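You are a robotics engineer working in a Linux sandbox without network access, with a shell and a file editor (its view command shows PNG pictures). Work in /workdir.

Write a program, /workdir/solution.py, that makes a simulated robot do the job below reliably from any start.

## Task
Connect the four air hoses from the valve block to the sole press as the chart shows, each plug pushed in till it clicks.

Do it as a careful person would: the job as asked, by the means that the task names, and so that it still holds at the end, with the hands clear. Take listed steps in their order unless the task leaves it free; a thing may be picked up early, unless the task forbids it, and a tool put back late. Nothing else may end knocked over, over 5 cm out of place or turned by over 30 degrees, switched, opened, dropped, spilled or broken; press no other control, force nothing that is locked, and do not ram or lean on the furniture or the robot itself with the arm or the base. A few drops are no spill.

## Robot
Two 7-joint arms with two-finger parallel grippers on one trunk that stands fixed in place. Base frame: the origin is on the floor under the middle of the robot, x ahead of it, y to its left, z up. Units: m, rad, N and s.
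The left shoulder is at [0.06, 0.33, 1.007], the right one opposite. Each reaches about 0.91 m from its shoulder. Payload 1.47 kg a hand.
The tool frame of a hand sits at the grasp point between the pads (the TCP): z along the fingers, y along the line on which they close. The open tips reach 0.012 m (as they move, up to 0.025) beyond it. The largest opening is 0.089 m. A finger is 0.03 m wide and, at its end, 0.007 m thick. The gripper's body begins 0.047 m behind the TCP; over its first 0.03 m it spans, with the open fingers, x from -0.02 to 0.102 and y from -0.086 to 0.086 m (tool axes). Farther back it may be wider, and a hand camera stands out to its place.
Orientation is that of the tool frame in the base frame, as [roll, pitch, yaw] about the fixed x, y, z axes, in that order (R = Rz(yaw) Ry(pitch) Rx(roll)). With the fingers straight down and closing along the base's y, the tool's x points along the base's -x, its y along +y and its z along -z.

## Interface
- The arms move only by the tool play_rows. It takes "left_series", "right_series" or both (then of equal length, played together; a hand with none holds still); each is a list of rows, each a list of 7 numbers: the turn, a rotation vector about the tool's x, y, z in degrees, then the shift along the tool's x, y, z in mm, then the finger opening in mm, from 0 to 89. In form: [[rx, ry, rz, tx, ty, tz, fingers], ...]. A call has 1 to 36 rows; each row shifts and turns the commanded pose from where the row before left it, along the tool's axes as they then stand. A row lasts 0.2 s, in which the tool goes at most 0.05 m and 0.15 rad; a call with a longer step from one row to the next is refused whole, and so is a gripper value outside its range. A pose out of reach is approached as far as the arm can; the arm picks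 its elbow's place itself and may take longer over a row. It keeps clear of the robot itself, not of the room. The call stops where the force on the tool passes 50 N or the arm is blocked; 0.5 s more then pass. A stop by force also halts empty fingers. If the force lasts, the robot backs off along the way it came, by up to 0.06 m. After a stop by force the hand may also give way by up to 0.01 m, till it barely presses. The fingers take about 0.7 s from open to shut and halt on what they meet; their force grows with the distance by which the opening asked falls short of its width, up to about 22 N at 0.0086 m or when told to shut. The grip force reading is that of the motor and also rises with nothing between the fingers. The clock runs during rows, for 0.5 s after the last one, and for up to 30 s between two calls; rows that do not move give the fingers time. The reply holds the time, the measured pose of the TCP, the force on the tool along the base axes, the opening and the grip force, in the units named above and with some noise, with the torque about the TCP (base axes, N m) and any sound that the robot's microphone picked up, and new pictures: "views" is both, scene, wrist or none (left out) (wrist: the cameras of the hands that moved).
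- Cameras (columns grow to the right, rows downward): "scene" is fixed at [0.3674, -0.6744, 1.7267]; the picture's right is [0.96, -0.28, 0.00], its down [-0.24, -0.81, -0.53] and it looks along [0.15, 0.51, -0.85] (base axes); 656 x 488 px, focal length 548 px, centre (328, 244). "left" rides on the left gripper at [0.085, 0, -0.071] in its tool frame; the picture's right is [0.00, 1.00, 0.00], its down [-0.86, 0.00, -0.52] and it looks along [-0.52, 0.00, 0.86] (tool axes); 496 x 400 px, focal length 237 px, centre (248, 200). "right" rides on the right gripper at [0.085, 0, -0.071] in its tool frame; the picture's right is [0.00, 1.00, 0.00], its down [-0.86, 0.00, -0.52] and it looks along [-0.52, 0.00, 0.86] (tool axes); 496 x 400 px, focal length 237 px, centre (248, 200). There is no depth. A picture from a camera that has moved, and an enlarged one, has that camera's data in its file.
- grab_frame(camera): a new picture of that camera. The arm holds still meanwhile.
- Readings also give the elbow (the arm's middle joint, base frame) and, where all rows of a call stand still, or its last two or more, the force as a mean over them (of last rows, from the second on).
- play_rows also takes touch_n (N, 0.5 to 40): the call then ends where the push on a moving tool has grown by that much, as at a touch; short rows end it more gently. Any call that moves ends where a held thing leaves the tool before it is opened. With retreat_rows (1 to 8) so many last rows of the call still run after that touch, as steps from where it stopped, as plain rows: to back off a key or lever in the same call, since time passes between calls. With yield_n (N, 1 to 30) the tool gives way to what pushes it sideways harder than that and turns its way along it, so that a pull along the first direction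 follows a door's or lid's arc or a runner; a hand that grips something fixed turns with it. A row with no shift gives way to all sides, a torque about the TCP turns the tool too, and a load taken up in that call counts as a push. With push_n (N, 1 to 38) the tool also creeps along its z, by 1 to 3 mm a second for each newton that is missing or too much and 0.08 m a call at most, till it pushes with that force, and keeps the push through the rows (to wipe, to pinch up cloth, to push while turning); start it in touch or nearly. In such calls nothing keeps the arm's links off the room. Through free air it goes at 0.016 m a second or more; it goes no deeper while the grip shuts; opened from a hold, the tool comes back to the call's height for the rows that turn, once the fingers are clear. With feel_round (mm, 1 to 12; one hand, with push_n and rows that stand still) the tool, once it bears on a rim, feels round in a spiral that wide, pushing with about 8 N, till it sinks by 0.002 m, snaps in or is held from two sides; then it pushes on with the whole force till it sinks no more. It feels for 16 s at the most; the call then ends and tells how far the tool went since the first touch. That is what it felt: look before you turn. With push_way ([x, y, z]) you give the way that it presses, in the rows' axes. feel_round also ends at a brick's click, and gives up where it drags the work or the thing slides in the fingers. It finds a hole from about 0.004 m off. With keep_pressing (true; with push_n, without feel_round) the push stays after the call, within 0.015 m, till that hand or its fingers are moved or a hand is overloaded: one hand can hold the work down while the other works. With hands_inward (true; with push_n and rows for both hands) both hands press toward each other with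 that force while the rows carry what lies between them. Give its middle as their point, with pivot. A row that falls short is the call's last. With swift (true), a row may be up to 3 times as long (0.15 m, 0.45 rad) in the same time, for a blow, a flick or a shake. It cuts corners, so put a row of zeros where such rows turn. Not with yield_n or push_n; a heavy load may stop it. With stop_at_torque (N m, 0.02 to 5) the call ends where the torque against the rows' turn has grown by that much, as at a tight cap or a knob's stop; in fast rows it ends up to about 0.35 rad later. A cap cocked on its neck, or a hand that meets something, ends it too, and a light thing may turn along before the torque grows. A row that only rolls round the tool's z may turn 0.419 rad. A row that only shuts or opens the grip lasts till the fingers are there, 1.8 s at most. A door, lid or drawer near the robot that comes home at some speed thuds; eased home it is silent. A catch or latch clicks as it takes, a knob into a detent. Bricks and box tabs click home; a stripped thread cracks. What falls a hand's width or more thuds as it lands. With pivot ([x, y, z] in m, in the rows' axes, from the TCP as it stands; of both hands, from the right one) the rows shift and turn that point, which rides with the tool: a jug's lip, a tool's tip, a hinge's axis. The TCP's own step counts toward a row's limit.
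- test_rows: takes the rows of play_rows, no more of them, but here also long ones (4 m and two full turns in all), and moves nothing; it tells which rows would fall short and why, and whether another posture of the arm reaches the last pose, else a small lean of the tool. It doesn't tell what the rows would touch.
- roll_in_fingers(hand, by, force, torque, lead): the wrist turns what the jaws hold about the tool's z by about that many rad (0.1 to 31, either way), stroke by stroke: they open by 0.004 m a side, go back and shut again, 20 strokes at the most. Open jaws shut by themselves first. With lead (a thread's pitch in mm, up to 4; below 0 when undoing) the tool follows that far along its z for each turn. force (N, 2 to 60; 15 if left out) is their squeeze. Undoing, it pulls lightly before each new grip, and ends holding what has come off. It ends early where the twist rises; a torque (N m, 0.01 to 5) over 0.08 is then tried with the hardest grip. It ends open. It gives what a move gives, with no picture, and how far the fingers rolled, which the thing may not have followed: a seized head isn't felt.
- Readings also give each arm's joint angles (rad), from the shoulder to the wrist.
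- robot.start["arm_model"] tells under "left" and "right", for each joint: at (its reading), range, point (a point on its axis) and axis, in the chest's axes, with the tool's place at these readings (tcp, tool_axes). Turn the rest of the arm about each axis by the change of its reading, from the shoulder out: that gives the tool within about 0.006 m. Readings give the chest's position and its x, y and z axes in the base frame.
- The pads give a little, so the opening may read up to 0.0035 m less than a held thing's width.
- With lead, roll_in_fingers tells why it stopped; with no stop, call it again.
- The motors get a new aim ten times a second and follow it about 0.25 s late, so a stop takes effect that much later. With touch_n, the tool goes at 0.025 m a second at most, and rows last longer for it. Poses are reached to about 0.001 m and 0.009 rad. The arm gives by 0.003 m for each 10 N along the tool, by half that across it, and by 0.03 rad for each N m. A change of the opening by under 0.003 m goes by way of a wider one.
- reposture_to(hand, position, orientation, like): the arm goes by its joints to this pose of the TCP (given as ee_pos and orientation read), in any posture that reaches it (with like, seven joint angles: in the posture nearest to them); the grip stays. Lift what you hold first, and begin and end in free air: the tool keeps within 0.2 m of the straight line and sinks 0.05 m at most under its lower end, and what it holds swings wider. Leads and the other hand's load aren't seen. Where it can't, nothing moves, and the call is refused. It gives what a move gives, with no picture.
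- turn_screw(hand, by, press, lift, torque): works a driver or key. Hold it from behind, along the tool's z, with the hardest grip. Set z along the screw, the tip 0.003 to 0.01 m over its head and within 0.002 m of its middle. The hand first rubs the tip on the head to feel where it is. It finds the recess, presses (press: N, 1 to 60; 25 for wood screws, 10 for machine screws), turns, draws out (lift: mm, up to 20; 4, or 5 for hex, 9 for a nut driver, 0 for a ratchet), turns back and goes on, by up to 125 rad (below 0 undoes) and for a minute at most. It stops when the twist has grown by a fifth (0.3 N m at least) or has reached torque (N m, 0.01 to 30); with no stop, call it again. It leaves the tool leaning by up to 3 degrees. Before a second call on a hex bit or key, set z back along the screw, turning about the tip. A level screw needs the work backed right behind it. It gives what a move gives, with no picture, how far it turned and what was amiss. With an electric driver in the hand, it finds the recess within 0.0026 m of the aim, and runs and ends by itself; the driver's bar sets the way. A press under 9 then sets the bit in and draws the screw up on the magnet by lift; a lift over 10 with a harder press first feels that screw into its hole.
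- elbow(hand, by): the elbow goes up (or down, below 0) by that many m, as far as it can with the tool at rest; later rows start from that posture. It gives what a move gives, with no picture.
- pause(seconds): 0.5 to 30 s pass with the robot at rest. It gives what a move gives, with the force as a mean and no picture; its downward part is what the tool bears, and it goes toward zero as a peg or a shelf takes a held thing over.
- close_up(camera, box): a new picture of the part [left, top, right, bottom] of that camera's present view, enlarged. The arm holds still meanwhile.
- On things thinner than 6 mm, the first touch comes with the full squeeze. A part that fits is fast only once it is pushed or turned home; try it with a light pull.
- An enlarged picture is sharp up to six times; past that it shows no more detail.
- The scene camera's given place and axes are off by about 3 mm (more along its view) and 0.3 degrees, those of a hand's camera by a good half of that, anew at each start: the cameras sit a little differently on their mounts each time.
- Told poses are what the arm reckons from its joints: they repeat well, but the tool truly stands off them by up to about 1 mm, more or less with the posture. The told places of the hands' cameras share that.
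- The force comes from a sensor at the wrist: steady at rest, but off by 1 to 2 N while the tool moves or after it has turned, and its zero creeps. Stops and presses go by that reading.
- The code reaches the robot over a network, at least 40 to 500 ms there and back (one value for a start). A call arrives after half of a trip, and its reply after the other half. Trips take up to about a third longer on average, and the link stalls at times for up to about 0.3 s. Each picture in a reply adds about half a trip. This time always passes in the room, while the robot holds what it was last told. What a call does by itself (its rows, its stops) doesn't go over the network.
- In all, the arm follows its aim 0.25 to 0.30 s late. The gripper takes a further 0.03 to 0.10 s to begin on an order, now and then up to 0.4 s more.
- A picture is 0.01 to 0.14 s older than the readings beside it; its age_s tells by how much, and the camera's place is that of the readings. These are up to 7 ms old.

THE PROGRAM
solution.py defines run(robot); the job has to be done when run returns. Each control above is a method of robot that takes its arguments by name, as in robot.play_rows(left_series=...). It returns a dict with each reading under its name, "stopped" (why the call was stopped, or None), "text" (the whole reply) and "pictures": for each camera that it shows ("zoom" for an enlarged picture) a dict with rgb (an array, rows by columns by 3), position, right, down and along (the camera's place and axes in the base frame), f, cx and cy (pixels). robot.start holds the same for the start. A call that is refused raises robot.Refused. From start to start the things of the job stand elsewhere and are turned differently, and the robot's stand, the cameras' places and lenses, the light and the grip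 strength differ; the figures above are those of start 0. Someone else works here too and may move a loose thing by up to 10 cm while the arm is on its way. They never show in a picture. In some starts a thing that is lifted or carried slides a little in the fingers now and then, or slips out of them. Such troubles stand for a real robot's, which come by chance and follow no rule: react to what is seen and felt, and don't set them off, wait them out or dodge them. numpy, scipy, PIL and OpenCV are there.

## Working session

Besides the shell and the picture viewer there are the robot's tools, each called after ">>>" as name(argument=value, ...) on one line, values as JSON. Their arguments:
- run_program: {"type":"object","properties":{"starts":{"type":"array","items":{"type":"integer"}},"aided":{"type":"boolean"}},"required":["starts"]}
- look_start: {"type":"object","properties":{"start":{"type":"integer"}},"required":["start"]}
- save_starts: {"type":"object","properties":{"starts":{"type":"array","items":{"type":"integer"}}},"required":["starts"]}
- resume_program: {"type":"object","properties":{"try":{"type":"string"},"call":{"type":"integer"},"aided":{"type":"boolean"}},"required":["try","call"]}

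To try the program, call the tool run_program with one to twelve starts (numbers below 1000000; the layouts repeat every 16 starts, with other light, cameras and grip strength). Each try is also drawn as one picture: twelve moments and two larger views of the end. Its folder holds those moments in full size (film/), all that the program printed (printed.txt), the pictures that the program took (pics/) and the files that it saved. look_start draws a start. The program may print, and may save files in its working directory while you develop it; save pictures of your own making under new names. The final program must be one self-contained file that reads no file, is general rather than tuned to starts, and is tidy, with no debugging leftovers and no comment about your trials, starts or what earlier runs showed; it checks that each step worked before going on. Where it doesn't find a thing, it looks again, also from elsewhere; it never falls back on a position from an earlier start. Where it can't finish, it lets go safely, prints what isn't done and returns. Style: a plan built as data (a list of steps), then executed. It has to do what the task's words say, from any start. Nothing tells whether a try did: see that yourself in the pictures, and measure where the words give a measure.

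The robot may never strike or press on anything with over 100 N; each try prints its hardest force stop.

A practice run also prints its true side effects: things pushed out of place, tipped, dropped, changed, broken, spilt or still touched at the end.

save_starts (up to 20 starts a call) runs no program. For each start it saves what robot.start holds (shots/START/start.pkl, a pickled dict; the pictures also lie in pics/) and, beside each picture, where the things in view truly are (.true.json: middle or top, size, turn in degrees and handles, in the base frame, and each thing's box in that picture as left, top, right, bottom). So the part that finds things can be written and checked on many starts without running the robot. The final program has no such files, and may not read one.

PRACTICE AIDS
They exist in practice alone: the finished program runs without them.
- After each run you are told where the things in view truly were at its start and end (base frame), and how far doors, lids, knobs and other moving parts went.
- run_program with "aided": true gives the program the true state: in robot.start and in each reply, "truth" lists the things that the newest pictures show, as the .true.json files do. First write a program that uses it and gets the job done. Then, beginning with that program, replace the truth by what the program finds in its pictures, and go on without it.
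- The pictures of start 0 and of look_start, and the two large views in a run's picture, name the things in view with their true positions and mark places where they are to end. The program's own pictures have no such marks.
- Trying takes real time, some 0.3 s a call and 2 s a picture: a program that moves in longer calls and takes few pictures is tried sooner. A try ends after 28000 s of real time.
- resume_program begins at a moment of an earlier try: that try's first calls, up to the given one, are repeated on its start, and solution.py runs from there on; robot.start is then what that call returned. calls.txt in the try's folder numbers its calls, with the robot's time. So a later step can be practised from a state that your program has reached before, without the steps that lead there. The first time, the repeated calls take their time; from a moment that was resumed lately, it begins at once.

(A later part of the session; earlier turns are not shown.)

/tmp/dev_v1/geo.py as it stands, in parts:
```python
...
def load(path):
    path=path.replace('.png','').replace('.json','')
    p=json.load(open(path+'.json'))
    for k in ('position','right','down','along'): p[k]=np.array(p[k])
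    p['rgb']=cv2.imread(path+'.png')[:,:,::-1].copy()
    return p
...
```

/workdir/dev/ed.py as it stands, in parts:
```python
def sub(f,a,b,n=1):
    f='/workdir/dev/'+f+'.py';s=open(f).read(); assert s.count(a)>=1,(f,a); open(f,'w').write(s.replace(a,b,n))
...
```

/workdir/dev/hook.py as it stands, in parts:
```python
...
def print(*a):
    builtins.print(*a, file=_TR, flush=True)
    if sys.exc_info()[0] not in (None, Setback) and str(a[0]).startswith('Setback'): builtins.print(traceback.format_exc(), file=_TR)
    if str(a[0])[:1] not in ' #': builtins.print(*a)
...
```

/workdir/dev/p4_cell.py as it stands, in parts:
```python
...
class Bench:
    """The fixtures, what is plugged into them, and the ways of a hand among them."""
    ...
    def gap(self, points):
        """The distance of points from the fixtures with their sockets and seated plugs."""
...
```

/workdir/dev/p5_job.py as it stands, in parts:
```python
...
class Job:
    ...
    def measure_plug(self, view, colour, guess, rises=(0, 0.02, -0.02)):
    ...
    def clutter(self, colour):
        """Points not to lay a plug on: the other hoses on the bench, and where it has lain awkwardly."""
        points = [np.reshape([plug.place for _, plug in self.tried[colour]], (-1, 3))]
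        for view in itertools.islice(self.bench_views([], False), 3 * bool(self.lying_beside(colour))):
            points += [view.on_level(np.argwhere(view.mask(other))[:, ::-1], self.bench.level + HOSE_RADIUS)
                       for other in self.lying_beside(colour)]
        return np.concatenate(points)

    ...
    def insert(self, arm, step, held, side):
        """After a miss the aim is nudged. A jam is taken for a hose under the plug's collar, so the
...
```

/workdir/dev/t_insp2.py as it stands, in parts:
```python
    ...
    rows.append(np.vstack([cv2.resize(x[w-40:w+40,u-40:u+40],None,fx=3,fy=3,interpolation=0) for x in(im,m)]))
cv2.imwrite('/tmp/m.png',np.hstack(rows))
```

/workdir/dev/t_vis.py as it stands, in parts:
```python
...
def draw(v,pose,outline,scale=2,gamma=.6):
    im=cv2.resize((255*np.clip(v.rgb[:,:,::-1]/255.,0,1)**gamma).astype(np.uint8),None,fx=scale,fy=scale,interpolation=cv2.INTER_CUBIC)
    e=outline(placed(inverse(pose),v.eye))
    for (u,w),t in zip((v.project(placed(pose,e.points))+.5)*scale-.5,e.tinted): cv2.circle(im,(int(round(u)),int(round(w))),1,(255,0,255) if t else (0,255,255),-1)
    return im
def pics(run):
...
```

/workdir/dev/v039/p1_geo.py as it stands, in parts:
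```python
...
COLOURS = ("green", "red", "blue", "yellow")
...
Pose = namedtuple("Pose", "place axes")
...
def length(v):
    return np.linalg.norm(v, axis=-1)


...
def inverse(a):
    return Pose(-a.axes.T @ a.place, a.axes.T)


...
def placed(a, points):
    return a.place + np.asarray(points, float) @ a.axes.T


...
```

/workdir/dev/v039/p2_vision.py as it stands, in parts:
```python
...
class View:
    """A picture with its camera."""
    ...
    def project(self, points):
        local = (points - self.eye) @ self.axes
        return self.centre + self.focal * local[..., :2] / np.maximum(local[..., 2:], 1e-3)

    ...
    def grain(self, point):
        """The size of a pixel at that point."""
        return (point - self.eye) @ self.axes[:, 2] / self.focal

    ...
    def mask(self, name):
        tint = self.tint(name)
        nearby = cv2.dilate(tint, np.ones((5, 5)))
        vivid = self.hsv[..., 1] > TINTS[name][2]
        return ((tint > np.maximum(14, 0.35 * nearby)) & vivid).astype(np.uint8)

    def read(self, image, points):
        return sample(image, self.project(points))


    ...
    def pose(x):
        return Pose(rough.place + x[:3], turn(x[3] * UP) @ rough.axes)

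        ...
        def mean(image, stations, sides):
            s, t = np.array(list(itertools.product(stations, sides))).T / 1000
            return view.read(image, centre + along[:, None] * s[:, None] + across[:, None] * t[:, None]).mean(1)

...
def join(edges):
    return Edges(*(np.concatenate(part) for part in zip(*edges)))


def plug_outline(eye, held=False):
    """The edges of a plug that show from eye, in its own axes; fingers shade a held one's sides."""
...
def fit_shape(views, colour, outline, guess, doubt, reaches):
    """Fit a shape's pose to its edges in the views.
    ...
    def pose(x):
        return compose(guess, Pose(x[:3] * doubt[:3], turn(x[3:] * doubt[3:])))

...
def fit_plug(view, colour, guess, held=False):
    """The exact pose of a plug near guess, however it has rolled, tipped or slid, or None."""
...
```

```bash
cd /workdir && cat dev/p1_geo.py | sed -n 1,140p; cat dev/hook.py; cat dev/t_vis.py
```

```text
"""Connect the four air hoses between the valve block and the sole press as the chart shows.

The plugs lie flat and the sockets point up. A hand therefore takes a plug leaning back over the
hose, swings it upright, lines the pin up with the socket by its own camera and pushes until the
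latch is heard. Lengths are in metres, angles in radians and forces in newtons.
"""
import contextlib
import itertools
from collections import namedtuple

import cv2
import numpy as np
from scipy.optimize import least_squares
from scipy.sparse.csgraph import dijkstra
from scipy.spatial import KDTree
from scipy.spatial.transform import Rotation

HANDS = ("left", "right")
COLOURS = ("green", "red", "blue", "yellow")
AHEAD, LEFT, UP = np.eye(3)
BENCH_GUESS = 0.74          # a standard bench; its real height is measured

# A plug, along its own z from the middle of the coloured hexagon toward the pin.
BODY, COLLAR, TIP, BOOT = 0.0115, 0.0185, 0.0285, -0.0195
FLAT, CORNER, PIN = 0.007, 0.00808, 0.0027      # radii
HOSE_RADIUS = 0.0023
SOCKET_RADIUS, RING_RADIUS, SOCKET_HEIGHT = 0.0089, 0.004, 0.021

# The two fixtures in their own axes (x away from the worker, z up from the bench): the top of
# each socket, and their solid parts as boxes (x from, x to, y from, y to, height). The press's
# last two boxes keep the hands away from what stands behind it.
VALVE_BLOCK = dict(
    name="valve block",
    ports={"1": (0, 0.075, 0.056), "2": (0, 0.025, 0.056),
           "3": (0, -0.025, 0.056), "4": (0, -0.075, 0.056)},
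    boxes=[(-0.037, 0.019, -0.105, 0.105, 0.036), (0.019, 0.054, -0.09, 0.09, 0.033),
           (-0.02, 0.002, -0.125, 0.125, 0.006)])
SOLE_PRESS = dict(
    name="sole press",
    ports={"INNER": (0.09, 0, 0.072), "OUTER": (-0.09, 0, 0.072),
           "HEEL": (0, 0.173, 0.072), "TOE": (0.004, -0.143, 0.072)},
    boxes=[(-0.117, 0.134, -0.171, 0.2, 0.012), (-0.055, 0.055, -0.103, 0.133, 0.028),
           (0.05, 0.11, -0.019, 0.019, 0.05), (-0.11, -0.05, -0.019, 0.019, 0.05),
           (-0.019, 0.019, 0.133, 0.193, 0.05), (-0.019, 0.019, -0.162, -0.103, 0.05),
           (0.09, 0.175, -0.13, -0.083, 0.365), (0.175, 0.6, -0.2, 0.2, 0.3),
           (0.125, 0.6, 0.2, 0.8, 0.3)])

# The hand in tool axes.
FINGER_HALF, FINGER_END, FINGER_THICK = 0.015, 0.0248, 0.0075
WIDE_OPEN = 0.089
CAMERA_PLACE = np.array([0.085, 0, -0.071])
CAMERA_AXES = np.array([[0, 1, 0], [-0.8563, 0, -0.5165], [-0.5165, 0, 0.8563]]).T
FINGER_SLANT = 0.64                                     # of an open finger's back in the picture
OPEN_TIPS_SPAN = 0.104                                  # between their outer corners
OPEN_TIPS_MIDDLE = np.array([0, 0.0184, 0.1057])        # in camera axes

Pose = namedtuple("Pose", "place axes")


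class Setback(Exception):
    """A step did not work; it may be tried again."""


def best_first(choices):
    """Tuples in the order of their first item, a cost."""
    return sorted(choices, key=lambda choice: choice[0])


# ---------------------------------------------------------------- geometry

def length(v):
    return np.linalg.norm(v, axis=-1)


def unit(v):
    v = np.asarray(v, float)
    return v / np.maximum(length(v), 1e-12)[..., None]


def turn(vector):
    return cv2.Rodrigues(np.asarray(vector, float))[0]


def turn_vector(matrix):
    return cv2.Rodrigues(np.ascontiguousarray(matrix))[0][:, 0]


def heading(v):
    return np.arctan2(v[1], v[0])


def toward(angle):
    return np.array([np.cos(angle), np.sin(angle), 0.0])


def wrap(angle):
    return (angle + np.pi) % (2 * np.pi) - np.pi


def axes_from(z, near_x):
    z = unit(z)
    x = unit(near_x - z * (near_x @ z))
    return np.column_stack([x, np.cross(z, x), z])


def compose(a, b):
    return Pose(a.place + a.axes @ b.place, a.axes @ b.axes)


def inverse(a):
    return Pose(-a.axes.T @ a.place, a.axes.T)


def shifted(a, by):
    return Pose(a.place + by, a.axes)


def placed(a, points):
    return a.place + np.asarray(points, float) @ a.axes.T


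def between(a, b, part):
    return Pose(a.place + part * (b.place - a.place),
                a.axes @ turn(part * turn_vector(a.axes.T @ b.axes)))


def subdivide(start, goals, step=0.025, swing=0.1):
    """The poses from start through all goals, in steps no longer than step and swing."""
    poses = []
    for goal in goals:
        count = 1 + int(max(length(goal.place - start.place) / step,
                            length(turn_vector(start.axes.T @ goal.axes)) / swing))
        poses += [between(start, goal, (i + 1) / count) for i in range(count)]
        start = goal
    return poses


def nearest(poses, pose):
    """The index of the one among the poses that is most like this one."""
    return np.argmin([length(other.place - pose.place) + 0.1 * np.linalg.norm(other.axes - pose.axes)


# ======== DEV HOOK
import time, functools, pickle, traceback
np.set_printoptions(precision=4, suppress=True, linewidth=200)
import builtins, sys
_TR = open('trace.txt', 'w')
def print(*a):
    builtins.print(*a, file=_TR, flush=True)
    if sys.exc_info()[0] not in (None, Setback) and str(a[0]).startswith('Setback'): builtins.print(traceback.format_exc(), file=_TR)
    if str(a[0])[:1] not in ' #': builtins.print(*a)
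def _f(x):
    if isinstance(x, Plug): return 'P(%s z=%s room %.3f)' % (x.place, x.axes[:, 2].round(3), x.room)
    if isinstance(x, Pose): return 'P(%s z=%s)' % (x.place, x.axes[:, 2].round(3))
    if isinstance(x, Route): return 'R(%s c%.1f l%d s%d)' % (x.arm.name, x.cost, round(np.degrees(x.lean or 0)), round(np.degrees(x.side or 0)))
    if isinstance(x, Arm): return x.name
    if isinstance(x, View): return 'view'
    if isinstance(x, (list, tuple)): return '[' + ', '.join(_f(y) for y in x[:4]) + ']'
    if isinstance(x, (float, np.floating)): return '%.4f' % x
    return str(x)
class _Link:
    n = 0; clock = 0; detail = False
    def __init__(s, r): s.r = r; s.start = r.start; s.Refused = r.Refused
    def __getattr__(s, k):
        def call(**a):
            _Link.n += 1
            try: r = getattr(s.r, k)(**a)
            except s.Refused as e: _Link.n -= 1; print('   #%d REFUSED' % _Link.n, k, e); raise
            _Link.clock = r.get('clock', _Link.clock)
            if r.get('stopped') or r.get('heard') or 'short' in r['text']:
                print('   #%d' % _Link.n, k, r.get('stopped'), 'HEARD %s' % r['heard'] if r.get('heard') else '', [l for l in r['text'].split('\n') if 'short' in l])
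            return r
        return call
def _trace(owner, name, args=()):
    f = getattr(owner, name) if owner else globals()[name]
    @functools.wraps(f)
    def g(*a, **k):
        r = f(*a, **k)
        print('  #%d t=%.0f' % (_Link.n, _Link.clock), name, *[_f(a[i]) for i in args], '->', _f(r)); return r
    setattr(owner, name, g) if owner else globals().__setitem__(name, g)
for _n, _a in dict(survey=(), find_fixture=(), find_plugs=(1,), measure_plug=(2,), push_home=(), lay_down=(), draw_out=(), measure_held=(), line_up=(), push=(), lay_aside=(), rake=(), unhook=(), plug_in=(), inspect=()).items():
    if hasattr(Job, _n): _trace(Job, _n, _a)
_trace(Bench, 'best_routes'); _trace(None, 'mount_offset'); _trace(Bench, 'removals'); _trace(Bench, 'rests'); _trace(Bench, 'strokes')
_LOG = []
_fs = fit_shape
def fit_shape(views, colour, *a):
    r = _fs(views, colour, *a); _S.append(round(float(r[1]), 2))
    if colour == 'brass': print('     socket', r[0].place, _S.pop()); _LOG.append(('socket', _Link.n, a[1], r[0], views[-1].eye, views[-1].axes))
    return r
_S = []
_fp = fit_plug
def fit_plug(view, colour, guess, *a, **k):
    _S.clear(); r = _fp(view, colour, guess, *a, **k); print('     supports', _S); _LOG.append(('plug', _Link.n, guess, r, view.eye, view.axes, colour, a, k)); return r
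_mv = Arm.move
def _move(s, *g, **k):
    r = _mv(s, *g, **k)
    if _Link.detail:
        print('      aim-pose', ((s.aim.place - s.pose.place) * 1000).round(1), 'pos', s.pose.place, 'F', s.force, 'w', s.reading('grip_width'), s.reading('grip_force'))
        _LOG.append(('move', _Link.n, s.name, tuple(s.aim), tuple(s.pose), s.joints, s.force, s.reading('torque')))
    return r
Arm.move = _move
_gr = Arm.grip
def _grip(s, o):
    _gr(s, o)
    if o < .05: print('   #%d grip' % _Link.n, s.name, o, s.pose.place, 'w', s.reading('grip_width'), s.reading('grip_force'), 'q', s.joints.round(2))
Arm.grip = _grip
_pu = Job.push
def _push(s, *a):
    _Link.detail = True; _LOG.append(('push', _Link.n))
    try: return _pu(s, *a)
    finally: _Link.detail = False
Job.push = _push
_co = Job.connect
def _connect(s, step, *a):
    print('#%d t=%.0f STEP' % (_Link.n, _Link.clock), tuple(step))
    _LOG.append(('state', _Link.n, [tuple(p) for _, p in s.bench.fixtures], dict(s.bench.plugged), [(a.gains, a.offset) for a in s.arms], tuple(step)))
    return _co(s, step, *a)
Job.connect = _connect
_run = run
def run(robot):
    t = time.time()
    try: _run(_Link(robot))
    finally:
        print('calls', _Link.n, 'clock', _Link.clock, 'real %.0f' % (time.time() - t))
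        pickle.dump([[tuple(y)[:2] if isinstance(y, (Pose, Plug)) else y for y in x] for x in _LOG], open('log.pkl', 'wb'))
import sys,glob,pickle,json,time
exec(open('dev/p1_geo.py').read()+open('dev/p2_vision.py').read())
sys.path.insert(0,'dev'); from geo import load
def V(f,off=(0,0,0)):
    p=load(f);return View(p,grey_gains(p['rgb']),off)
def draw(v,pose,outline,scale=2,gamma=.6):
    im=cv2.resize((255*np.clip(v.rgb[:,:,::-1]/255.,0,1)**gamma).astype(np.uint8),None,fx=scale,fy=scale,interpolation=cv2.INTER_CUBIC)
    e=outline(placed(inverse(pose),v.eye))
    for (u,w),t in zip((v.project(placed(pose,e.points))+.5)*scale-.5,e.tinted): cv2.circle(im,(int(round(u)),int(round(w))),1,(255,0,255) if t else (0,255,255),-1)
    return im
def pics(run):
    import os
    run=run if os.path.isdir(run) else glob.glob('/workdir/runs/%s*'%run)[0]
    fs=[f for f in sorted(glob.glob(run+'/pics/*.png'),key=lambda f:int(os.path.basename(f).split('_')[0])) if not os.path.basename(f).startswith('000')]
    ns=[int(l.split()[0]) for l in open(run+'/calls.txt') if 'grab_frame' in l or 'close_up' in l]
    if '/015_' in run:
        for r in [int(l.split()[0][1:]) for l in open(run+'/printed.txt') if 'REFUSED' in l]: ns=[n+(n>=r) for n in ns]
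    if len(fs)<len(ns):
        first=int(open(run+'/calls.txt').read().split('\n')[-2].split()[0])-int([l for l in open(run+'/trace.txt') if l.startswith('calls')][0].split()[1])
        ns=[n-first for n in ns if n>first]
    if len(fs)!=len(ns): print('mismatch',len(fs),len(ns))
    return dict(zip(ns,fs))
if __name__=='__main__':
  for s in list(range(32))+[48,64]:
    out=[]
    for c in('scene','left','right'):
        v=V(f'shots/{s}/pics/000_{c}');r=[spot_fixture(v,F,.74) for F in(VALVE_BLOCK,SOLE_PRESS)];ch=read_chart(v)
        out.append(' '.join('-' if x is None else '%.3f,%.3f'%tuple(x.place[:2]) for x in r)+' '+('-' if ch is None else ''.join(a+b[0]+c[0] for a,b,c in ch)))
    print(s,' | '.join(out))
  P='runs/008_start0/pics/'
  L=[V(P+n) for n in('000_left','002_left','015_left')];R=[V(P+n) for n in('000_right','005_right','007_right')]
  ol,orr=mount_offset(L),mount_offset(R);print(ol,orr,mount_offset(L[2:]),mount_offset(R[2:]))
  print(read_chart(V(P+'018_left')),read_chart(V(P+'019_zoom')))
  for n,o,F in(('016_zoom',ol,VALVE_BLOCK),('015_left',ol,VALVE_BLOCK),('008_zoom',orr,SOLE_PRESS),('007_right',orr,SOLE_PRESS)):
    v=V(P+n,o);r=spot_fixture(V(P+'000_scene'),F,.74);m=measure_fixture(v,F,r);print(n,m.place,heading(m.axes[:,0]),[socket_mouth(v,p,.018)[1].round(2) for p in placed(m,list(F['ports'].values()))])
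  for n,o in(('002_left',ol),('005_right',orr)):
    v=V(P+n,o)
    for c in COLOURS: print(n,c,[(p.place.round(3).tolist(),int(np.degrees(heading(p.axes[:,2])))) for p in spot_plugs(v,c,.747)])
```

```bash
cd /workdir && cat dev/p2_vision.py | sed -n 420,520p; cat dev/p3_arm.py; cat dev/mkres.py; cat dev/res.py | head -40 | cut -c1-200
```

```text
    shift = offsets[best] + 0.25 * np.clip((high - low) / np.maximum(2 * top - low - high, 1e-9), -1, 1)
    return pixels + shift[:, None] * normal, normal, sure[index, best] * view.shows(placed(pose, edges.points), 5)


def fit_shape(views, colour, outline, guess, doubt, reaches):
    """Fit a shape's pose to its edges in the views.

    doubt is how far guess may be off along and about its own axes. Returns the pose and the
    share of the outline that the last view bears out.
    """
    doubt, x = np.asarray(doubt), np.zeros(6)

    def pose(x):
        return compose(guess, Pose(x[:3] * doubt[:3], turn(x[3:] * doubt[3:])))

    def misses(x, view, edges, pixels, normal, _):
        return np.sum((view.project(placed(pose(x), edges.points)) - pixels) * normal, axis=1)

    for reach in reaches:
        traces = []
        for view in views:
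            edges = outline(placed(inverse(pose(x)), view.eye))
            pixels, normal, sure = trace_edges(view, colour, pose(x), edges, reach)
            traces.append((view, edges, pixels, normal, sure * (edges.tinted | (reach < 0.002))))
        used = np.concatenate([trace[-1] for trace in traces])
        slack = max(0.6, 0.15 * reach / views[-1].grain(guess.place))
        for _ in range(5):
            miss, *moved = (np.concatenate([misses(x + step, *trace) for trace in traces])
                            for step in 1e-3 * np.eye(7, 6, -1))
            slopes = (np.array(moved) - miss) * 1e3
            weighted = slopes * used / (1 + (miss / slack) ** 2)
            x = x - np.linalg.solve(weighted @ slopes.T + np.eye(6), weighted @ miss + x)
    borne_out = traces[-1][-1] * np.exp(-(misses(x, *traces[-1]) / 1.5) ** 2)
    return pose(x), 0.6 * borne_out[edges.tinted].mean() + 0.4 * borne_out.mean()


def fit_plug(view, colour, guess, held=False):
    """The exact pose of a plug near guess, however it has rolled, tipped or slid, or None."""
    doubt = (0.004, 0.0015, 0.004, 0.05, 0.2, 0.2) if held else (0.02, 0.008, 0.008, 0.2, 0.2, 0.2)
    best, most = None, 0
    for slide, tip, roll in itertools.product((0, 0.007, -0.007), (0, 0.5, -0.5), (0, 0.35, -0.35)):
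        start = compose(guess, Pose(slide * UP, turn(tip * LEFT) @ turn(roll * UP)))
        plug, support = fit_shape([view], colour, lambda eye: plug_outline(eye, held), start, doubt,
                                  (0.005, 0.003, 0.0015, 0.0008))
        support -= held * min(0.15, 30 * length(plug.place - guess.place))
        merit = support - 0.5 * (1 - plug.axes[:, 2] @ guess.axes[:, 2])
        if support > 0.6 and merit > most:
            best, most = plug, merit
        if most > 0.82:
            break
    return best


# ---------------------------------------------------------------- the arms

MOST_ROWS = 36
WRIST, EASY_REACH = 0.25, 0.685     # the wrist lies so far behind the TCP, and at most so far from the shoulder


class Arm:
    """One arm: its kinematics, its moves and its camera."""

    def __init__(self, robot, name):
        self.robot, self.name, self.reply = robot, name, robot.start
        model = robot.start["arm_model"][name]
        chest = Pose(np.array(robot.start["chest position"]), np.array(robot.start["chest axes"]).T)
        tool_x, _, tool_z = np.array(model["tool_axes"]) @ chest.axes.T
        self.model_joints = np.array(model["at"])
        self.model_tool = Pose(placed(chest, model["tcp"]), axes_from(tool_z, tool_x))
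        self.pivots = placed(chest, model["point"])
        self.hinges = unit(np.array(model["axis"]) @ chest.axes.T)
        self.low, self.high = np.array(model["range"]).T
        self.shoulder = self.pivots[0]
        self.aim, self.opening, self.heard = self.pose, WIDE_OPEN, ""
        self.first_shot = robot.start["pictures"][name]
        self.gains, self.offset = grey_gains(self.first_shot["rgb"]), np.zeros(3)

    def reading(self, what):
        return np.array(self.reply[f"{self.name}_{what}"], float)

    @property
    def pose(self):
        return Pose(self.reading("ee_pos"), Rotation.from_euler("xyz", self.reading("orientation")).as_matrix())

    @property
    def joints(self):
        return self.reading("joint angles")

    @property
    def force(self):
        return self.reading("mean force" if f"{self.name}_mean force" in self.reply else "ft_force")

    @property
    def holding(self):
        return self.opening == 0 and self.reading("grip_width") > 2 * FLAT - 0.003

    @property
    def empty(self):
        return self.reading("grip_width") < 0.001

    # Kinematics.

    def forward(self, joints):
        """The tool's pose at these joint angles, with each joint's point and axis."""
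        axes, shift = np.eye(3), np.zeros(3)
        pivots, hinges = np.empty((7, 3)), np.empty((7, 3))
        for k, change in enumerate(joints - self.model_joints):
            pivots[k], hinges[k] = axes @ self.pivots[k] + shift, axes @ self.hinges[k]
            axes = axes @ turn(change * self.hinges[k])
            shift = pivots[k] - axes @ self.pivots[k]
        return compose(Pose(shift, axes), self.model_tool), pivots, hinges

    def solve(self, goal, joints, rounds=40):
        """The joint angles nearest to the given ones that reach goal, or None."""
        for _ in range(rounds):
            pose, pivots, hinges = self.forward(joints)
            miss = np.r_[goal.place - pose.place, 0.3 * turn_vector(goal.axes @ pose.axes.T)]
            if miss @ miss < 1e-6:
                return joints
            slopes = np.hstack([np.cross(hinges, pose.place - pivots), 0.3 * hinges])
            step = slopes @ np.linalg.solve(slopes.T @ slopes + (1e-4 + 0.1 * miss @ miss) * np.eye(6), miss)
            joints = np.clip(joints + step / max(1, np.abs(step).max() / 0.4), self.low + 0.05, self.high - 0.05)
        return None

    def strain(self, joints):
        """How awkward a posture is: joints near their ends, the elbow straight or swung out."""
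        spare = np.minimum(joints - self.low, self.high - joints)
        return (np.sum(np.maximum(0, 1 - spare / 0.4) ** 2) * 3 + max(0, 1.2 - joints[3]) ** 2 * 4
                + (np.sin(joints[1]) * np.sin(joints[2])) ** 2 + 0.05 * joints[2] ** 2)

    def follow(self, joints, poses):
        """The joint angles at each of the poses, or None where the arm can't go smoothly."""
        track = [joints]
        for pose in poses:
            track.append(self.solve(pose, track[-1], 10))
            if track[-1] is None or np.abs(track[-1] - track[-2]).max() > 0.7:
                return None
        return track[1:]

    def drawn_in(self, goal):
        """The goal, moved toward the shoulder where the arm would be stretched."""
        wrist = placed(goal, -WRIST * UP) - self.shoulder
        over = length(wrist[:2]) - np.sqrt(max(0, EASY_REACH ** 2 - wrist[2] ** 2))
        return shifted(goal, -max(0, over) * toward(heading(wrist)))

    def postures(self, goal):
        """The different postures with the elbow up that reach goal, easiest first."""
        wrist = placed(goal, -WRIST * UP) - self.shoulder
        found = []
        for forearm, bend in ((0, 1.3), (-1.6, 1.3), (1.6, 1.3), (0, -0.6)):
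            seed = np.array([heading(wrist) * self.hinges[0, 2], 0.3, 0, 1.8, forearm, bend, 0])
            tool, _, hinges = self.forward(seed)
            seed[6] = wrap(turn_vector(goal.axes @ tool.axes.T) @ hinges[6])
            for roll in (seed[6], -2.6 * np.sign(seed[6])):
                joints = self.solve(goal, np.r_[seed[:6], roll])
                if joints is not None and all(np.abs(joints - other)[4:].max() > 0.8 for other in found):
                    found.append(joints)
        return sorted(found, key=self.strain)

    # Moves.

    def rows(self, poses):
        steps = [compose(inverse(a), b) for a, b in zip([self.aim] + poses, poses)]
        rows = [np.r_[np.degrees(turn_vector(step.axes)), 1000 * step.place, 1000 * self.opening] for step in steps]
        return {f"{self.name}_series": np.array(rows).tolist()}

    def reaches(self, poses):
        some = poses[::-1][::1 + len(poses) // MOST_ROWS][::-1]
        try:
            return "fall short" not in self.robot.test_rows(**self.rows(some))["text"]
        except self.robot.Refused:
            return False

    def move(self, *goals, step=0.025, swing=0.1, still=0, touch=None):
        """Go straight through the goals; with touch, tells whether a touch of that force ended it."""
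        poses = subdivide(self.aim, goals, step, swing) + [goals[-1]] * still
        options = {"touch_n": touch} if touch else {}
        for first in range(0, len(poses), MOST_ROWS):
            part = poses[first:first + MOST_ROWS]
            self.reply = self.robot.play_rows(**self.rows(part), **options)
            self.aim = part[-1]
            self.heard += self.reply.get("heard") or ""
            if self.reply["stopped"] or "out of reach" in self.reply["text"]:
                self.aim = self.pose
                if touch and self.reply["stopped"]:
                    return True
                raise Setback(self.reply["stopped"] or f"the {self.name} hand fell short")
        return False

    def settle(self, goal):
        """Go to goal in free air, and make up for what the joints leave short."""
        self.move(goal, step=0.015, still=1)
        for _ in range(2):
            miss = goal.place - self.pose.place
            if length(miss) > 0.0005:
                self.move(Pose(self.aim.place + miss, goal.axes @ self.pose.axes.T @ self.aim.axes), still=1)

    def grip(self, opening):
        self.opening = opening
        self.move(self.aim, still=2)

    def reposture(self, joints):
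        """Go to this posture by the joints; tells whether the robot found a way."""
        goal = self.forward(joints)[0]
        try:
            self.reply = self.robot.reposture_to(
                hand=self.name, position=goal.place.tolist(), like=joints.tolist(),
                orientation=Rotation.from_matrix(goal.axes).as_euler("xyz").tolist())
        except self.robot.Refused:
            return False
        self.aim = self.pose
        self.heard += self.reply.get("heard") or ""
        if self.reply["stopped"]:
            raise Setback(self.reply["stopped"])
        return True

    # The camera.

    def look(self, target=None, span=None):
        """A new picture; with target, an enlarged one that is about span wide at that point."""
        if target is None:
            return View(self.robot.grab_frame(camera=self.name)["pictures"][self.name], self.gains, self.offset)
        shot = self.first_shot
        size = np.array(shot["rgb"].shape[1::-1])
        local = (placed(inverse(self.pose), target) - CAMERA_PLACE) @ CAMERA_AXES
        scale = shot["f"] / max(local[2], 0.05)
        half = size / 2 * np.clip(span * scale / size[0], 1 / 6, 1)
        middle = np.clip((shot["cx"], shot["cy"]) + scale * local[:2], half, size - half)
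        reply = self.robot.close_up(camera=self.name, box=np.r_[middle - half, middle + half].tolist())
        return View(reply["pictures"]["zoom"], self.gains, self.offset)

"""mkres.py RUN CALL [port,port..] [tries] : write dev/res.py that goes on from that STEP of that try"""
import sys,pickle,glob,numpy as np
run,call=sys.argv[1],int(sys.argv[2])
log=pickle.load(open(f'/workdir/runs/{run}/log.pkl','rb'));S=[e for e in log if e[0]=='state'];s=[e for e in S if e[1]==call][-1]
n=int(run.split('start')[1]);st=pickle.load(open(f'/workdir/shots/{n}/start.pkl','rb'))
steps=list(dict.fromkeys(e[5] for e in S))
if len(sys.argv)>3: steps=[x for p in sys.argv[3].split(',') for x in steps if x[1]==p]
D=dict(model=st['arm_model'],cams={h:{k:float(st['pictures'][h][k]) for k in('f','cx','cy')} for h in('left','right')},fix=[[np.asarray(x).tolist() for x in p] for p in s[2]],plugged=s[3],cal=[[np.asarray(x).tolist() for x in c] for c in s[4]],steps=steps)
open('/workdir/dev/res.py','w').write('''
_D = %r
TRIES = (%s,)
def _run(robot):
    robot.start = dict(robot.start, arm_model=_D['model'], pictures={h: dict(_D['cams'][h], rgb=np.full((400, 496, 3), 128)) for h in HANDS})
    if 'left_ee_pos' not in robot.start: robot.start = dict(robot.pause(seconds=0.5), arm_model=robot.start['arm_model'], pictures=robot.start['pictures'])
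    job = Job(robot); job.bench = Bench(*(Pose(*map(np.array, p)) for p in _D['fix'])); job.bench.plugged = dict(_D['plugged'])
    for a, c in zip(job.arms, _D['cal']): a.gains, a.offset = map(np.array, c)
    print('left', job.execute([Step(*s) for s in _D['steps']]))
'''%(D,sys.argv[4] if len(sys.argv)>4 else 6))

_D = {'model': {'left': {'at': [0.6367, -0.08221, 0.05027, 1.45421, 0.00541, 1.77133, -2.45428], 'range': [[-3.05433, 3.05433], [-2.02458, 2.05949], [-3.05433, 3.05433], [-0.05236, 3.15905], [-3.05433
TRIES = (6,)
def _run(robot):
    robot.start = dict(robot.start, arm_model=_D['model'], pictures={h: dict(_D['cams'][h], rgb=np.full((400, 496, 3), 128)) for h in HANDS})
    if 'left_ee_pos' not in robot.start: robot.start = dict(robot.pause(seconds=0.5), arm_model=robot.start['arm_model'], pictures=robot.start['pictures'])
    job = Job(robot); job.bench = Bench(*(Pose(*map(np.array, p)) for p in _D['fix'])); job.bench.plugged = dict(_D['plugged'])
    for a, c in zip(job.arms, _D['cal']): a.gains, a.offset = map(np.array, c)
    print('left', job.execute([Step(*s) for s in _D['steps']]))
```

```bash
cd /workdir && grep -E "STEP|find_plugs" runs/040_start20012/trace.txt | cut -c1-220 | head -32; echo; cat > dev/t_first.py <<'EOF'
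"""what find_plugs gave when each hose's turn came"""
import re,glob,pickle,sys
import numpy as np
exec(''.join(open('/workdir/dev/%s.py'%p).read() for p in('p1_geo','p2_vision','p3_arm','p4_cell')))
n=0
for d in sorted(glob.glob('/workdir/runs/0[234][0-9]_*')):
    try: log=pickle.load(open(d+'/log.pkl','rb')); T=open(d+'/trace.txt').read().split('\n')
    except Exception: continue
    S=[e for e in log if e[0]=='state']
    if not S or S[0][3]: continue
    b=Bench(*(Pose(*map(np.array,p)) for p in S[0][2])); seen=set(); cur=None
    for l in T:
        if 'STEP' in l: cur=l.split("'")[1]
        elif 'find_plugs' in l and cur and cur not in seen and cur in l:
            seen.add(cur); n+=1
            P=[np.array(x.split(),float) for x in re.findall(r'P\(\[([^\]]*)\]',l)]
            g=[round(float(b.gap(p)),3) for p in P]
            if len(P)<2 or min(g)<0.02: print(d[-16:],cur,l.split()[0],[p.round(3).tolist() for p in P],g,'steps',sum(1 for s in S if s[5][0]==cur))
print(n)
EOF
python dev/t_first.py
```

```text
  #24 t=38 find_plugs yellow -> [P([0.4739 0.0777 0.7472] z=[0.174 0.985 0.   ] room 0.019), P([ 0.4749 -0.3202  0.7472] z=[ 0.105 -0.995  0.   ] room 1.000)]
  #27 t=38 find_plugs blue -> [P([0.4374 0.2399 0.7472] z=[0.105 0.995 0.   ] room 1.000), P([ 0.411  -0.3353  0.7472] z=[-0.174 -0.985  0.   ] room 1.000)]
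  #29 t=38 find_plugs red -> [P([0.5147 0.1081 0.7472] z=[-0.242 -0.97   0.   ] room 1.000), P([0.577  0.4951 0.7472] z=[0.174 0.985 0.   ] room 1.000)]
  #32 t=38 find_plugs green -> [P([0.4685 0.2631 0.7472] z=[-0.035  0.999  0.   ] room 1.000), P([ 0.36   -0.2372  0.7472] z=[-0.559 -0.829  0.   ] room 1.000)]
#32 t=38 STEP ('yellow', 'OUTER', '4')
  #34 t=38 find_plugs yellow -> [P([0.4739 0.0771 0.7472] z=[0.105 0.995 0.   ] room 0.019), P([ 0.4749 -0.3202  0.7472] z=[ 0.035 -0.999  0.   ] room 1.000)]
#68 t=116 STEP ('yellow', '4', 'OUTER')
  #69 t=116 find_plugs yellow -> [P([0.4679 0.0985 0.7472] z=[-0.309  0.951  0.   ] room 0.013)]
#69 t=116 STEP ('yellow', '4', 'OUTER')
  #73 t=123 find_plugs yellow -> [P([0.4651 0.1064 0.7508] z=[-0.357  0.934  0.021] room 0.010)]
#91 t=174 STEP ('yellow', '4', 'OUTER')
  #95 t=181 find_plugs yellow -> [P([0.4818 0.0854 0.7517] z=[-0.999 -0.01  -0.05 ] room 1.000)]
#128 t=247 STEP ('blue', 'TOE', '3')
  #130 t=247 find_plugs blue -> [P([0.4371 0.24   0.7472] z=[0.105 0.995 0.   ] room 0.030), P([ 0.4108 -0.3351  0.7472] z=[-0.174 -0.985  0.   ] room 1.000)]
#162 t=319 STEP ('blue', '3', 'TOE')
  #163 t=319 find_plugs blue -> [P([0.4297 0.1997 0.7472] z=[-0.309  0.951  0.   ] room 1.000)]
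#195 t=387 STEP ('red', '2', 'HEEL')
  #197 t=387 find_plugs red -> [P([0.5147 0.1081 0.7472] z=[-0.174 -0.985  0.   ] room 1.000), P([0.577  0.4954 0.7472] z=[0.174 0.985 0.   ] room 1.000)]
#230 t=457 STEP ('red', 'HEEL', '2')
  #231 t=457 find_plugs red -> [P([0.5209 0.1091 0.7472] z=[-0.105 -0.995  0.   ] room 1.000)]
#266 t=532 STEP ('green', 'INNER', '1')
  #268 t=532 find_plugs green -> [P([0.5534 0.2678 0.7472] z=[-0.438  0.899  0.   ] room 1.000), P([ 0.4464 -0.1659  0.7472] z=[-0.616 -0.788  0.   ] room 1.000)]
#305 t=621 STEP ('green', '1', 'INNER')
  #306 t=621 find_plugs green -> [P([0.5536 0.2348 0.7472] z=[-0.559  0.829  0.   ] room 1.000)]
#306 t=621 STEP ('green', '1', 'INNER')
  #310 t=627 find_plugs green -> [P([0.5498 0.2414 0.7575] z=[-0.467  0.732 -0.495] room 1.000)]
#321 t=664 STEP ('green', '1', 'INNER')
  #325 t=670 find_plugs green -> [P([0.5414 0.2454 0.7553] z=[-0.552  0.698 -0.456] room 1.000)]
#346 t=747 STEP ('green', '1', 'INNER')
  #350 t=753 find_plugs green -> [P([0.5775 0.1717 0.8013] z=[-0.039  0.987 -0.154] room 1.000)]
#365 t=793 STEP ('green', '1', 'INNER')
  #371 t=805 find_plugs green -> [P([0.5799 0.174  0.7905] z=[ 0.073  0.851 -0.519] room 1.000)]

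runs/025_start18 green #381 [[0.474, -0.07, 0.748], [0.436, 0.38, 0.748]] [0.019, 0.082] steps 4
runs/025_start19 green #278 [[0.578, -0.005, 0.748], [0.5, 0.414, 0.748]] [0.013, 0.118] steps 5
runs/025_start20 yellow #43 [[0.573, -0.054, 0.764], [0.44, -0.432, 0.747]] [0.012, 0.159] steps 2
runs/025_start21 green #329 [[0.371, 0.497, 0.748]] [0.166] steps 2
runs/026_start28 green #255 [[0.551, 0.252, 0.748], [0.453, -0.166, 0.748]] [0.015, 0.09] steps 3
runs/026_start29 green #255 [[0.508, 0.332, 0.747], [0.531, -0.102, 0.747]] [0.058, 0.011] steps 9
runs/026_start30 red #259 [[0.525, 0.254, 0.748]] [0.053] steps 6
runs/026_start42 green #417 [[0.484, 0.239, 0.747], [0.584, -0.133, 0.747]] [0.134, 0.008] steps 6
runs/032_start34 green #337 [[0.485, -0.034, 0.749], [0.467, 0.391, 0.749]] [0.008, 0.055] steps 6
runs/032_start36 yellow #40 [[0.573, -0.055, 0.765], [0.441, -0.431, 0.748]] [0.013, 0.158] steps 2
runs/032_start45 green #256 [[0.52, 0.333, 0.748], [0.535, -0.096, 0.748]] [0.047, 0.006] steps 6
runs/032_start58 green #386 [[0.48, 0.254, 0.748], [0.587, -0.155, 0.748]] [0.139, 0.007] steps 4
runs/032_start74 blue #188 [[0.469, 0.059, 0.748], [0.646, -0.43, 0.748]] [0.149, 0.019] steps 2
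runs/032_start74 green #342 [[0.491, 0.233, 0.748], [0.588, -0.115, 0.748]] [0.127, 0.005] steps 3
uns/039_start106 green #347 [[0.51, 0.211, 0.748], [0.584, -0.201, 0.748]] [0.107, 0.008] steps 4
runs/039_start44 green #309 [[0.56, 0.251, 0.748], [0.432, -0.146, 0.748]] [0.007, 0.111] steps 5
runs/039_start50 green #311 [[0.483, -0.042, 0.754], [0.424, 0.404, 0.748]] [0.01, 0.099] steps 3
runs/039_start52 yellow #41 [[0.572, -0.055, 0.765], [0.441, -0.43, 0.748]] [0.013, 0.156] steps 2
runs/039_start90 red #292 [[0.6, 0.261, 0.749], [0.586, -0.119, 0.749]] [0.04, 0.009] steps 2
runs/039_start90 green #366 [[0.456, 0.149, 0.749], [0.582, -0.157, 0.749]] [0.16, 0.014] steps 5
uns/040_start122 blue #139 [[0.476, 0.07, 0.749], [0.651, -0.43, 0.749]] [0.141, 0.019] steps 3
uns/040_start122 red #216 [[0.584, -0.116, 0.749], [0.601, 0.259, 0.749]] [0.011, 0.038] steps 2
uns/040_start122 green #291 [[0.483, 0.256, 0.749], [0.645, -0.16, 0.77]] [0.138, 0.012] steps 5
s/040_start20012 green #268 [[0.553, 0.268, 0.747], [0.446, -0.166, 0.747]] [0.013, 0.095] steps 16
/040_start300002 red #245 [[0.472, 0.025, 0.749], [0.465, 0.416, 0.749]] [0.019, 0.07] steps 2
/040_start300002 green #313 [[0.483, -0.032, 0.749], [0.422, 0.411, 0.749]] [0.009, 0.104] steps 3
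runs/040_start61 green #292 [[0.518, 0.347, 0.748], [0.533, -0.105, 0.748]] [0.049, 0.009] steps 7
/040_start999998 red #237 [[0.526, 0.25, 0.748]] [0.051] steps 8
uns/041_start138 blue #188 [[0.471, 0.063, 0.748], [0.649, -0.43, 0.748]] [0.146, 0.019] steps 4
uns/041_start138 green #435 [[0.586, -0.146, 0.748], [0.512, 0.26, 0.748]] [0.006, 0.113] steps 3
runs/041_start60 green #252 [[0.56, 0.263, 0.749], [0.433, -0.146, 0.749]] [0.007, 0.109] steps 5
runs/041_start66 green #319 [[0.483, -0.03, 0.748], [0.422, 0.405, 0.748]] [0.008, 0.1] steps 3
runs/041_start67 green #317 [[0.496, 0.408, 0.747], [0.582, 0.018, 0.747]] [0.121, 0.01] steps 6
runs/041_start76 green #294 [[0.55, 0.262, 0.747], [0.424, -0.155, 0.747]] [0.017, 0.117] steps 5
runs/041_start78 red #245 [[0.523, 0.254, 0.747]] [0.055] steps 28
256
```

```bash
cd /workdir && cat > /tmp/rk.py <<'EOF'
import re,glob,numpy as np
for d in sorted(glob.glob('/workdir/runs/0[234][0-9]_*')):
    try: T=open(d+'/trace.txt').read().split('\n')
    except Exception: continue
    for i,l in enumerate(T):
        if 'rake -> True' in l:
            b=next(x for x in T[i::-1] if 'find_plugs' in x); a=next((x for x in T[i:] if 'find_plugs' in x),'')
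            print(d[-15:],l.split()[0],b.split('->')[1][:58],'=>',a.split('->')[-1][:58],'50N' if 'limit' in T[i-1] else '')
EOF
python /tmp/rk.py; grep -l "passed its limit" runs/0[234]*/trace.txt
```

```text
uns/026_start29 #270  [P([0.5066 0.3333 0.7552] z=[-0.793  0.526 -0.307] room 1 =>  [P([0.5069 0.3334 0.7547] z=[-0.8    0.531 -0.28 ] room 1 
uns/026_start29 #375  [P([0.5465 0.2465 0.7572] z=[-0.399  0.797 -0.453] room 1 =>  [P([0.5385 0.2435 0.7557] z=[-0.547  0.712 -0.441] room 1 
uns/026_start42 #500  [P([ 0.581  -0.1366  0.7475] z=[-0.827 -0.549 -0.121] roo =>  [P([ 0.577  -0.132   0.7556] z=[-0.785 -0.546 -0.294] roo 
uns/032_start45 #271  [P([0.517  0.3359 0.7535] z=[-0.77   0.593 -0.234] room 1 =>  [P([0.5098 0.3374 0.7545] z=[-0.743  0.613 -0.27 ] room 1 
ns/040_start122 #361  [P([ 0.6435 -0.1695  0.767 ] z=[-0.355 -0.93  -0.095] roo =>  [P([ 0.6183 -0.1625  0.7665] z=[-0.544 -0.835 -0.082] roo 
/040_start20012 #317  [P([0.5498 0.2414 0.7575] z=[-0.467  0.732 -0.495] room 1 =>  [P([0.5414 0.2454 0.7553] z=[-0.552  0.698 -0.456] room 1 
/040_start20012 #378  [P([0.5799 0.174  0.7905] z=[ 0.073  0.851 -0.519] room 1 =>  [P([0.5556 0.1812 0.7615] z=[-0.341  0.664 -0.665] room 1 
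/040_start20012 #406  [P([0.556  0.1835 0.7608] z=[-0.313  0.68  -0.663] room 1 =>  [P([0.5556 0.1815 0.7598] z=[-0.323  0.701 -0.636] room 1 
/040_start20012 #454  [P([0.5562 0.1806 0.7609] z=[-0.292  0.686 -0.667] room 1 =>  [P([0.5536 0.1844 0.7663] z=[-0.317  0.741 -0.592] room 1 
uns/040_start61 #307  [P([0.5158 0.3485 0.7538] z=[-0.621  0.754 -0.215] room 1 =>  [P([0.5161 0.3482 0.7544] z=[-0.619  0.755 -0.219] room 1 
040_start999998 #349  [P([ 0.4905 -0.0608  0.7618] z=[-0.719 -0.57  -0.397] roo =>  [P([ 0.4923 -0.0629  0.7568] z=[-0.731 -0.591 -0.341] roo 
uns/041_start78 #332  [P([ 0.5974 -0.1282  0.765 ] z=[ 0.712 -0.702  0.009] roo =>  [P([ 0.5931 -0.1343  0.7648] z=[ 0.63  -0.776  0.004] roo 50N
uns/041_start78 #772  [P([ 0.5343 -0.1341  0.7568] z=[-0.448 -0.798 -0.402] roo =>  [P([ 0.5354 -0.1341  0.752 ] z=[-0.548 -0.781  0.299] roo 
uns/041_start78 #805  [P([ 0.5352 -0.1341  0.7523] z=[-0.547 -0.783  0.297] roo =>  [P([ 0.5346 -0.1349  0.7549] z=[-0.465 -0.79  -0.399] roo 
uns/041_start78 #946  [P([ 0.5329 -0.1344  0.7552] z=[-0.527 -0.753 -0.394] roo =>  [P([ 0.5359 -0.1345  0.7512] z=[-0.596 -0.751  0.286] roo 50N
uns/041_start78 #997  [P([ 0.5358 -0.1348  0.7512] z=[-0.596 -0.749  0.289] roo =>  [P([ 0.5165 -0.138   0.7594] z=[-0.805 -0.514  0.296] roo 
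uns/041_start78 #1026  [P([ 0.5165 -0.138   0.7589] z=[-0.807 -0.529  0.265] roo =>  
runs/041_start78/trace.txt
```

```bash
cd /workdir && cat dev/t_case.py | head -40; cat dev/ed.py; grep -c "measure_plug.*None" runs/03[29]*/trace.txt runs/04*/trace.txt | grep -v ":0"; grep -c "doesn't lie" runs/03[29]*/trace.txt runs/04*/trace.txt | grep -v ":0"; nproc
```

```text
import sys,pickle,time,types
exec(''.join(open(f'dev/{n}.py').read() for n in('p1_geo','p2_vision','p3_arm','p4_cell','p5_job')))
sys.path.insert(0,'dev'); from layouts import *
np.set_printoptions(precision=3,suppress=True,linewidth=170)
robot=types.SimpleNamespace(start=pickle.load(open('shots/0/start.pkl','rb')))
job=Job(robot);arms=job.arms
ALL={'1':'green','2':'red','3':'blue','4':'yellow','HEEL':'red','TOE':'blue','OUTER':'yellow'}
CASES=[(2,(.4828,-.0434,.755),(-.524,-.801,-.29),ALL,'INNER','1'),(4,(.5251,-.1044,.7473),(.239,-.971,0),ALL,'INNER','1'),(9,(.5266,-.1177,.7556),(-.721,-.63,-.288),{'4':'yellow'},'OUTER','4'),
(6,(.5763,-.0958,.7529),(-.778,-.556,-.293),{'4':'yellow'},'OUTER','4'),(6,(.5713,-.0896,.7538),(-.853,-.437,-.285),{'4':'yellow'},'OUTER','4'),(7,(.5175,-.0965,.7476),(-.809,-.588,0),{'4':'yellow'},'OUTER','4')]
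def cases():
  for s,p,z,pl,port,mate in CASES:
    v=np.r_[VAL[s],.74];b=job.bench=Bench(Pose(v,np.eye(3)),Pose(v+(.056,-.354,0),np.eye(3)));b.plugged=pl
    yield s,b,Pose(np.array(p),axes_from(z,UP)),port,b.ports[mate]
if __name__=='__main__':
  for s,b,plug,port,tail in cases():
    print(s,plug.place-b.ports['OUTER'])
    for lean in (38,45,53,70,88,-88,-70,-50,-35):
        g=grasp_for(plug,np.radians(lean));way=[shifted(g,r*UP) for r in(.004,.015,.04,.08)]
        balls=placed(way[0],HAND_BALLS[:,:3]);gg=np.minimum(b.gap(balls),balls[:,2]-b.level)-HAND_BALLS[:,3]
        print('  ',lean,'fing %.1f hand %.1f ball %d soft %.1f'%(1e3*b.finger_gap(way,GRIP_OPENING),1e3*gg.min(),gg.argmin(),1e3*b.hand_gaps(way)[1].min()),[[round(float(a.strain(q)),1) for q in a.postures(g)] for a in arms])
def sub(f,a,b,n=1):
    f='/workdir/dev/'+f+'.py';s=open(f).read(); assert s.count(a)>=1,(f,a); open(f,'w').write(s.replace(a,b,n))
def swap(f,a,b,new):
    """replace from the start of a up to (not including) b"""
    f='/workdir/dev/'+f+'.py';s=open(f).read();i=s.index(a);j=s.index(b,i+1) if b else len(s);open(f,'w').write(s[:i]+new+s[j:])
runs/032_start45/trace.txt:2
runs/032_start58/trace.txt:9
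runs/039_start44/trace.txt:13
runs/040_start20012/trace.txt:1
runs/040_start300002/trace.txt:6
runs/040_start450019/trace.txt:2
runs/040_start62/trace.txt:5
runs/040_start777781/trace.txt:3
runs/040_start999998/trace.txt:1
runs/041_start67/trace.txt:3
runs/041_start76/trace.txt:1
runs/041_start78/trace.txt:16
runs/040_start62/trace.txt:2
runs/040_start999998/trace.txt:1
runs/041_start67/trace.txt:1
runs/041_start76/trace.txt:1
runs/041_start78/trace.txt:8
2
```

```bash
cd /workdir && mkdir -p dev/v041 && cp dev/p*.py dev/v041/ && python - <<'EOF'
import sys; sys.path.insert(0,'dev')
from ed import *
sub('p2_vision','def fit_shape(views, colour, outline, guess, doubt, reaches):','def fit_shape(views, colour, outline, guess, doubt, reaches, cover=None):')
sub('p2_vision','''    share of the outline that the last view bears out.
''','''    share of the outline that the last view bears out, sparing some that the mask cover hides.
''')
sub('p2_vision','''    return pose(x), 0.6 * borne_out[edges.tinted].mean() + 0.4 * borne_out.mean()
''','''    weights = 0.6 * edges.tinted / edges.tinted.sum() + 0.4 / len(borne_out)
    hidden = 0 if cover is None else views[-1].read(cover, placed(pose(x), edges.points))
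    return pose(x), weights @ borne_out / (1 - min(0.3, weights @ (hidden * (1 - borne_out))))
''')
sub('p2_vision','''    best, most = None, 0
    for slide''','''    cover = cv2.dilate(np.max([hose_mask(view, other) for other in COLOURS if other != colour], axis=0), np.ones((5, 5)))
    best, most = None, 0
    for slide''')
sub('p2_vision','(0.005, 0.003, 0.0015, 0.0008))\n        support -=','(0.005, 0.003, 0.0015, 0.0008), cover)\n        support -=')
sub('p2_vision','hose_mask(view, other)','view.mask(other)')
EOF
cat > dev/t_occ.py <<'EOF'
import sys;sys.path.insert(0,'/workdir/dev')
from t_vis import *
np.set_printoptions(precision=4,suppress=True)
ims=[]
for run in sys.argv[1:]:
    d='/workdir/runs/'+run.replace('_','_start');log=pickle.load(open(d+'/log.pkl','rb'));P=pics(d);done=set()
    cal=[e for e in log if e[0]=='state'][0][4]
    for e in log:
        if e[0]!='plug' or e[8].get('held') or (e[1],) in done: continue
        p=load(P[e[1]][:-4]); k=int(np.argmin([length(np.asarray(p['position'])+np.column_stack([p['right'],p['down'],p['along']])@c[1]-e[4]) for c in cal]))
        v=View(p,*cal[k]); g=Pose(*e[2]); old=e[3] and Pose(*e[3])
        if old and max(v.read(v.mask(c),placed(old,plug_outline(placed(inverse(old),v.eye)).points)).mean() for c in COLOURS if c!=e[6])<.03: done.add((e[1],)); continue
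        new=fit_plug(v,e[6],g)
        if new: done.add((e[1],))
        if new and (not old or length(new.place-old.place)>.001 or new.axes[:,2]@old.axes[:,2]<.995):
            print(run,e[1],e[6],old and (old.place,old.axes[:,2].round(2)),'->',new.place,new.axes[:,2].round(2))
            im=draw(v,new,plug_outline,1);c=v.project(new.place).astype(int);r=int(.035/v.grain(new.place));im=cv2.resize(cv2.getRectSubPix(im,(2*r,2*r),tuple(map(float,c))),(240,240));cv2.putText(im,'%s:%d'%(run[4:],e[1]),(3,16),0,.55,(0,0,0),2);ims.append(im)
ims+=[ims[0]*0]*(-len(ims)%6);cv2.imwrite('/tmp/m.png',np.vstack([np.hstack(ims[i:i+6]) for i in range(0,len(ims),6)]))
EOF
time python dev/t_occ.py 041_78 041_67 041_76 040_62 040_999998 040_20012 039_44 040_300002 040_777781
```

```text
041_78 718 red (array([ 0.5338, -0.1316,  0.7617]), array([-0.42, -0.74, -0.53])) -> [ 0.5348 -0.1321  0.7603] [-0.43 -0.74 -0.51]
041_78 730 red (array([ 0.5346, -0.1319,  0.7604]), array([-0.42, -0.74, -0.53])) -> [ 0.5369 -0.1324  0.7562] [-0.45 -0.74 -0.5 ]
041_78 742 red (array([ 0.5344, -0.1318,  0.7602]), array([-0.43, -0.74, -0.52])) -> [ 0.5361 -0.1323  0.7572] [-0.44 -0.75 -0.5 ]
041_78 1006 red (array([ 0.5165, -0.138 ,  0.7594]), array([-0.81, -0.51,  0.3 ])) -> [ 0.5233 -0.1334  0.7567] [-0.51 -0.69 -0.5 ]
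041_78 1018 red (array([ 0.5165, -0.138 ,  0.7589]), array([-0.81, -0.53,  0.26])) -> [ 0.5183 -0.1326  0.7661] [-0.51 -0.69 -0.51]
040_62 304 red None -> [ 0.5569 -0.1226  0.774 ] [-0.52 -0.85  0.06]
040_999998 385 red (array([ 0.4931, -0.0626,  0.7582]), array([-0.71, -0.58, -0.39])) -> [ 0.4928 -0.0624  0.7567] [-0.73 -0.58 -0.37]
real	0m40.164s
user	0m39.758s
sys	0m0.300s
```

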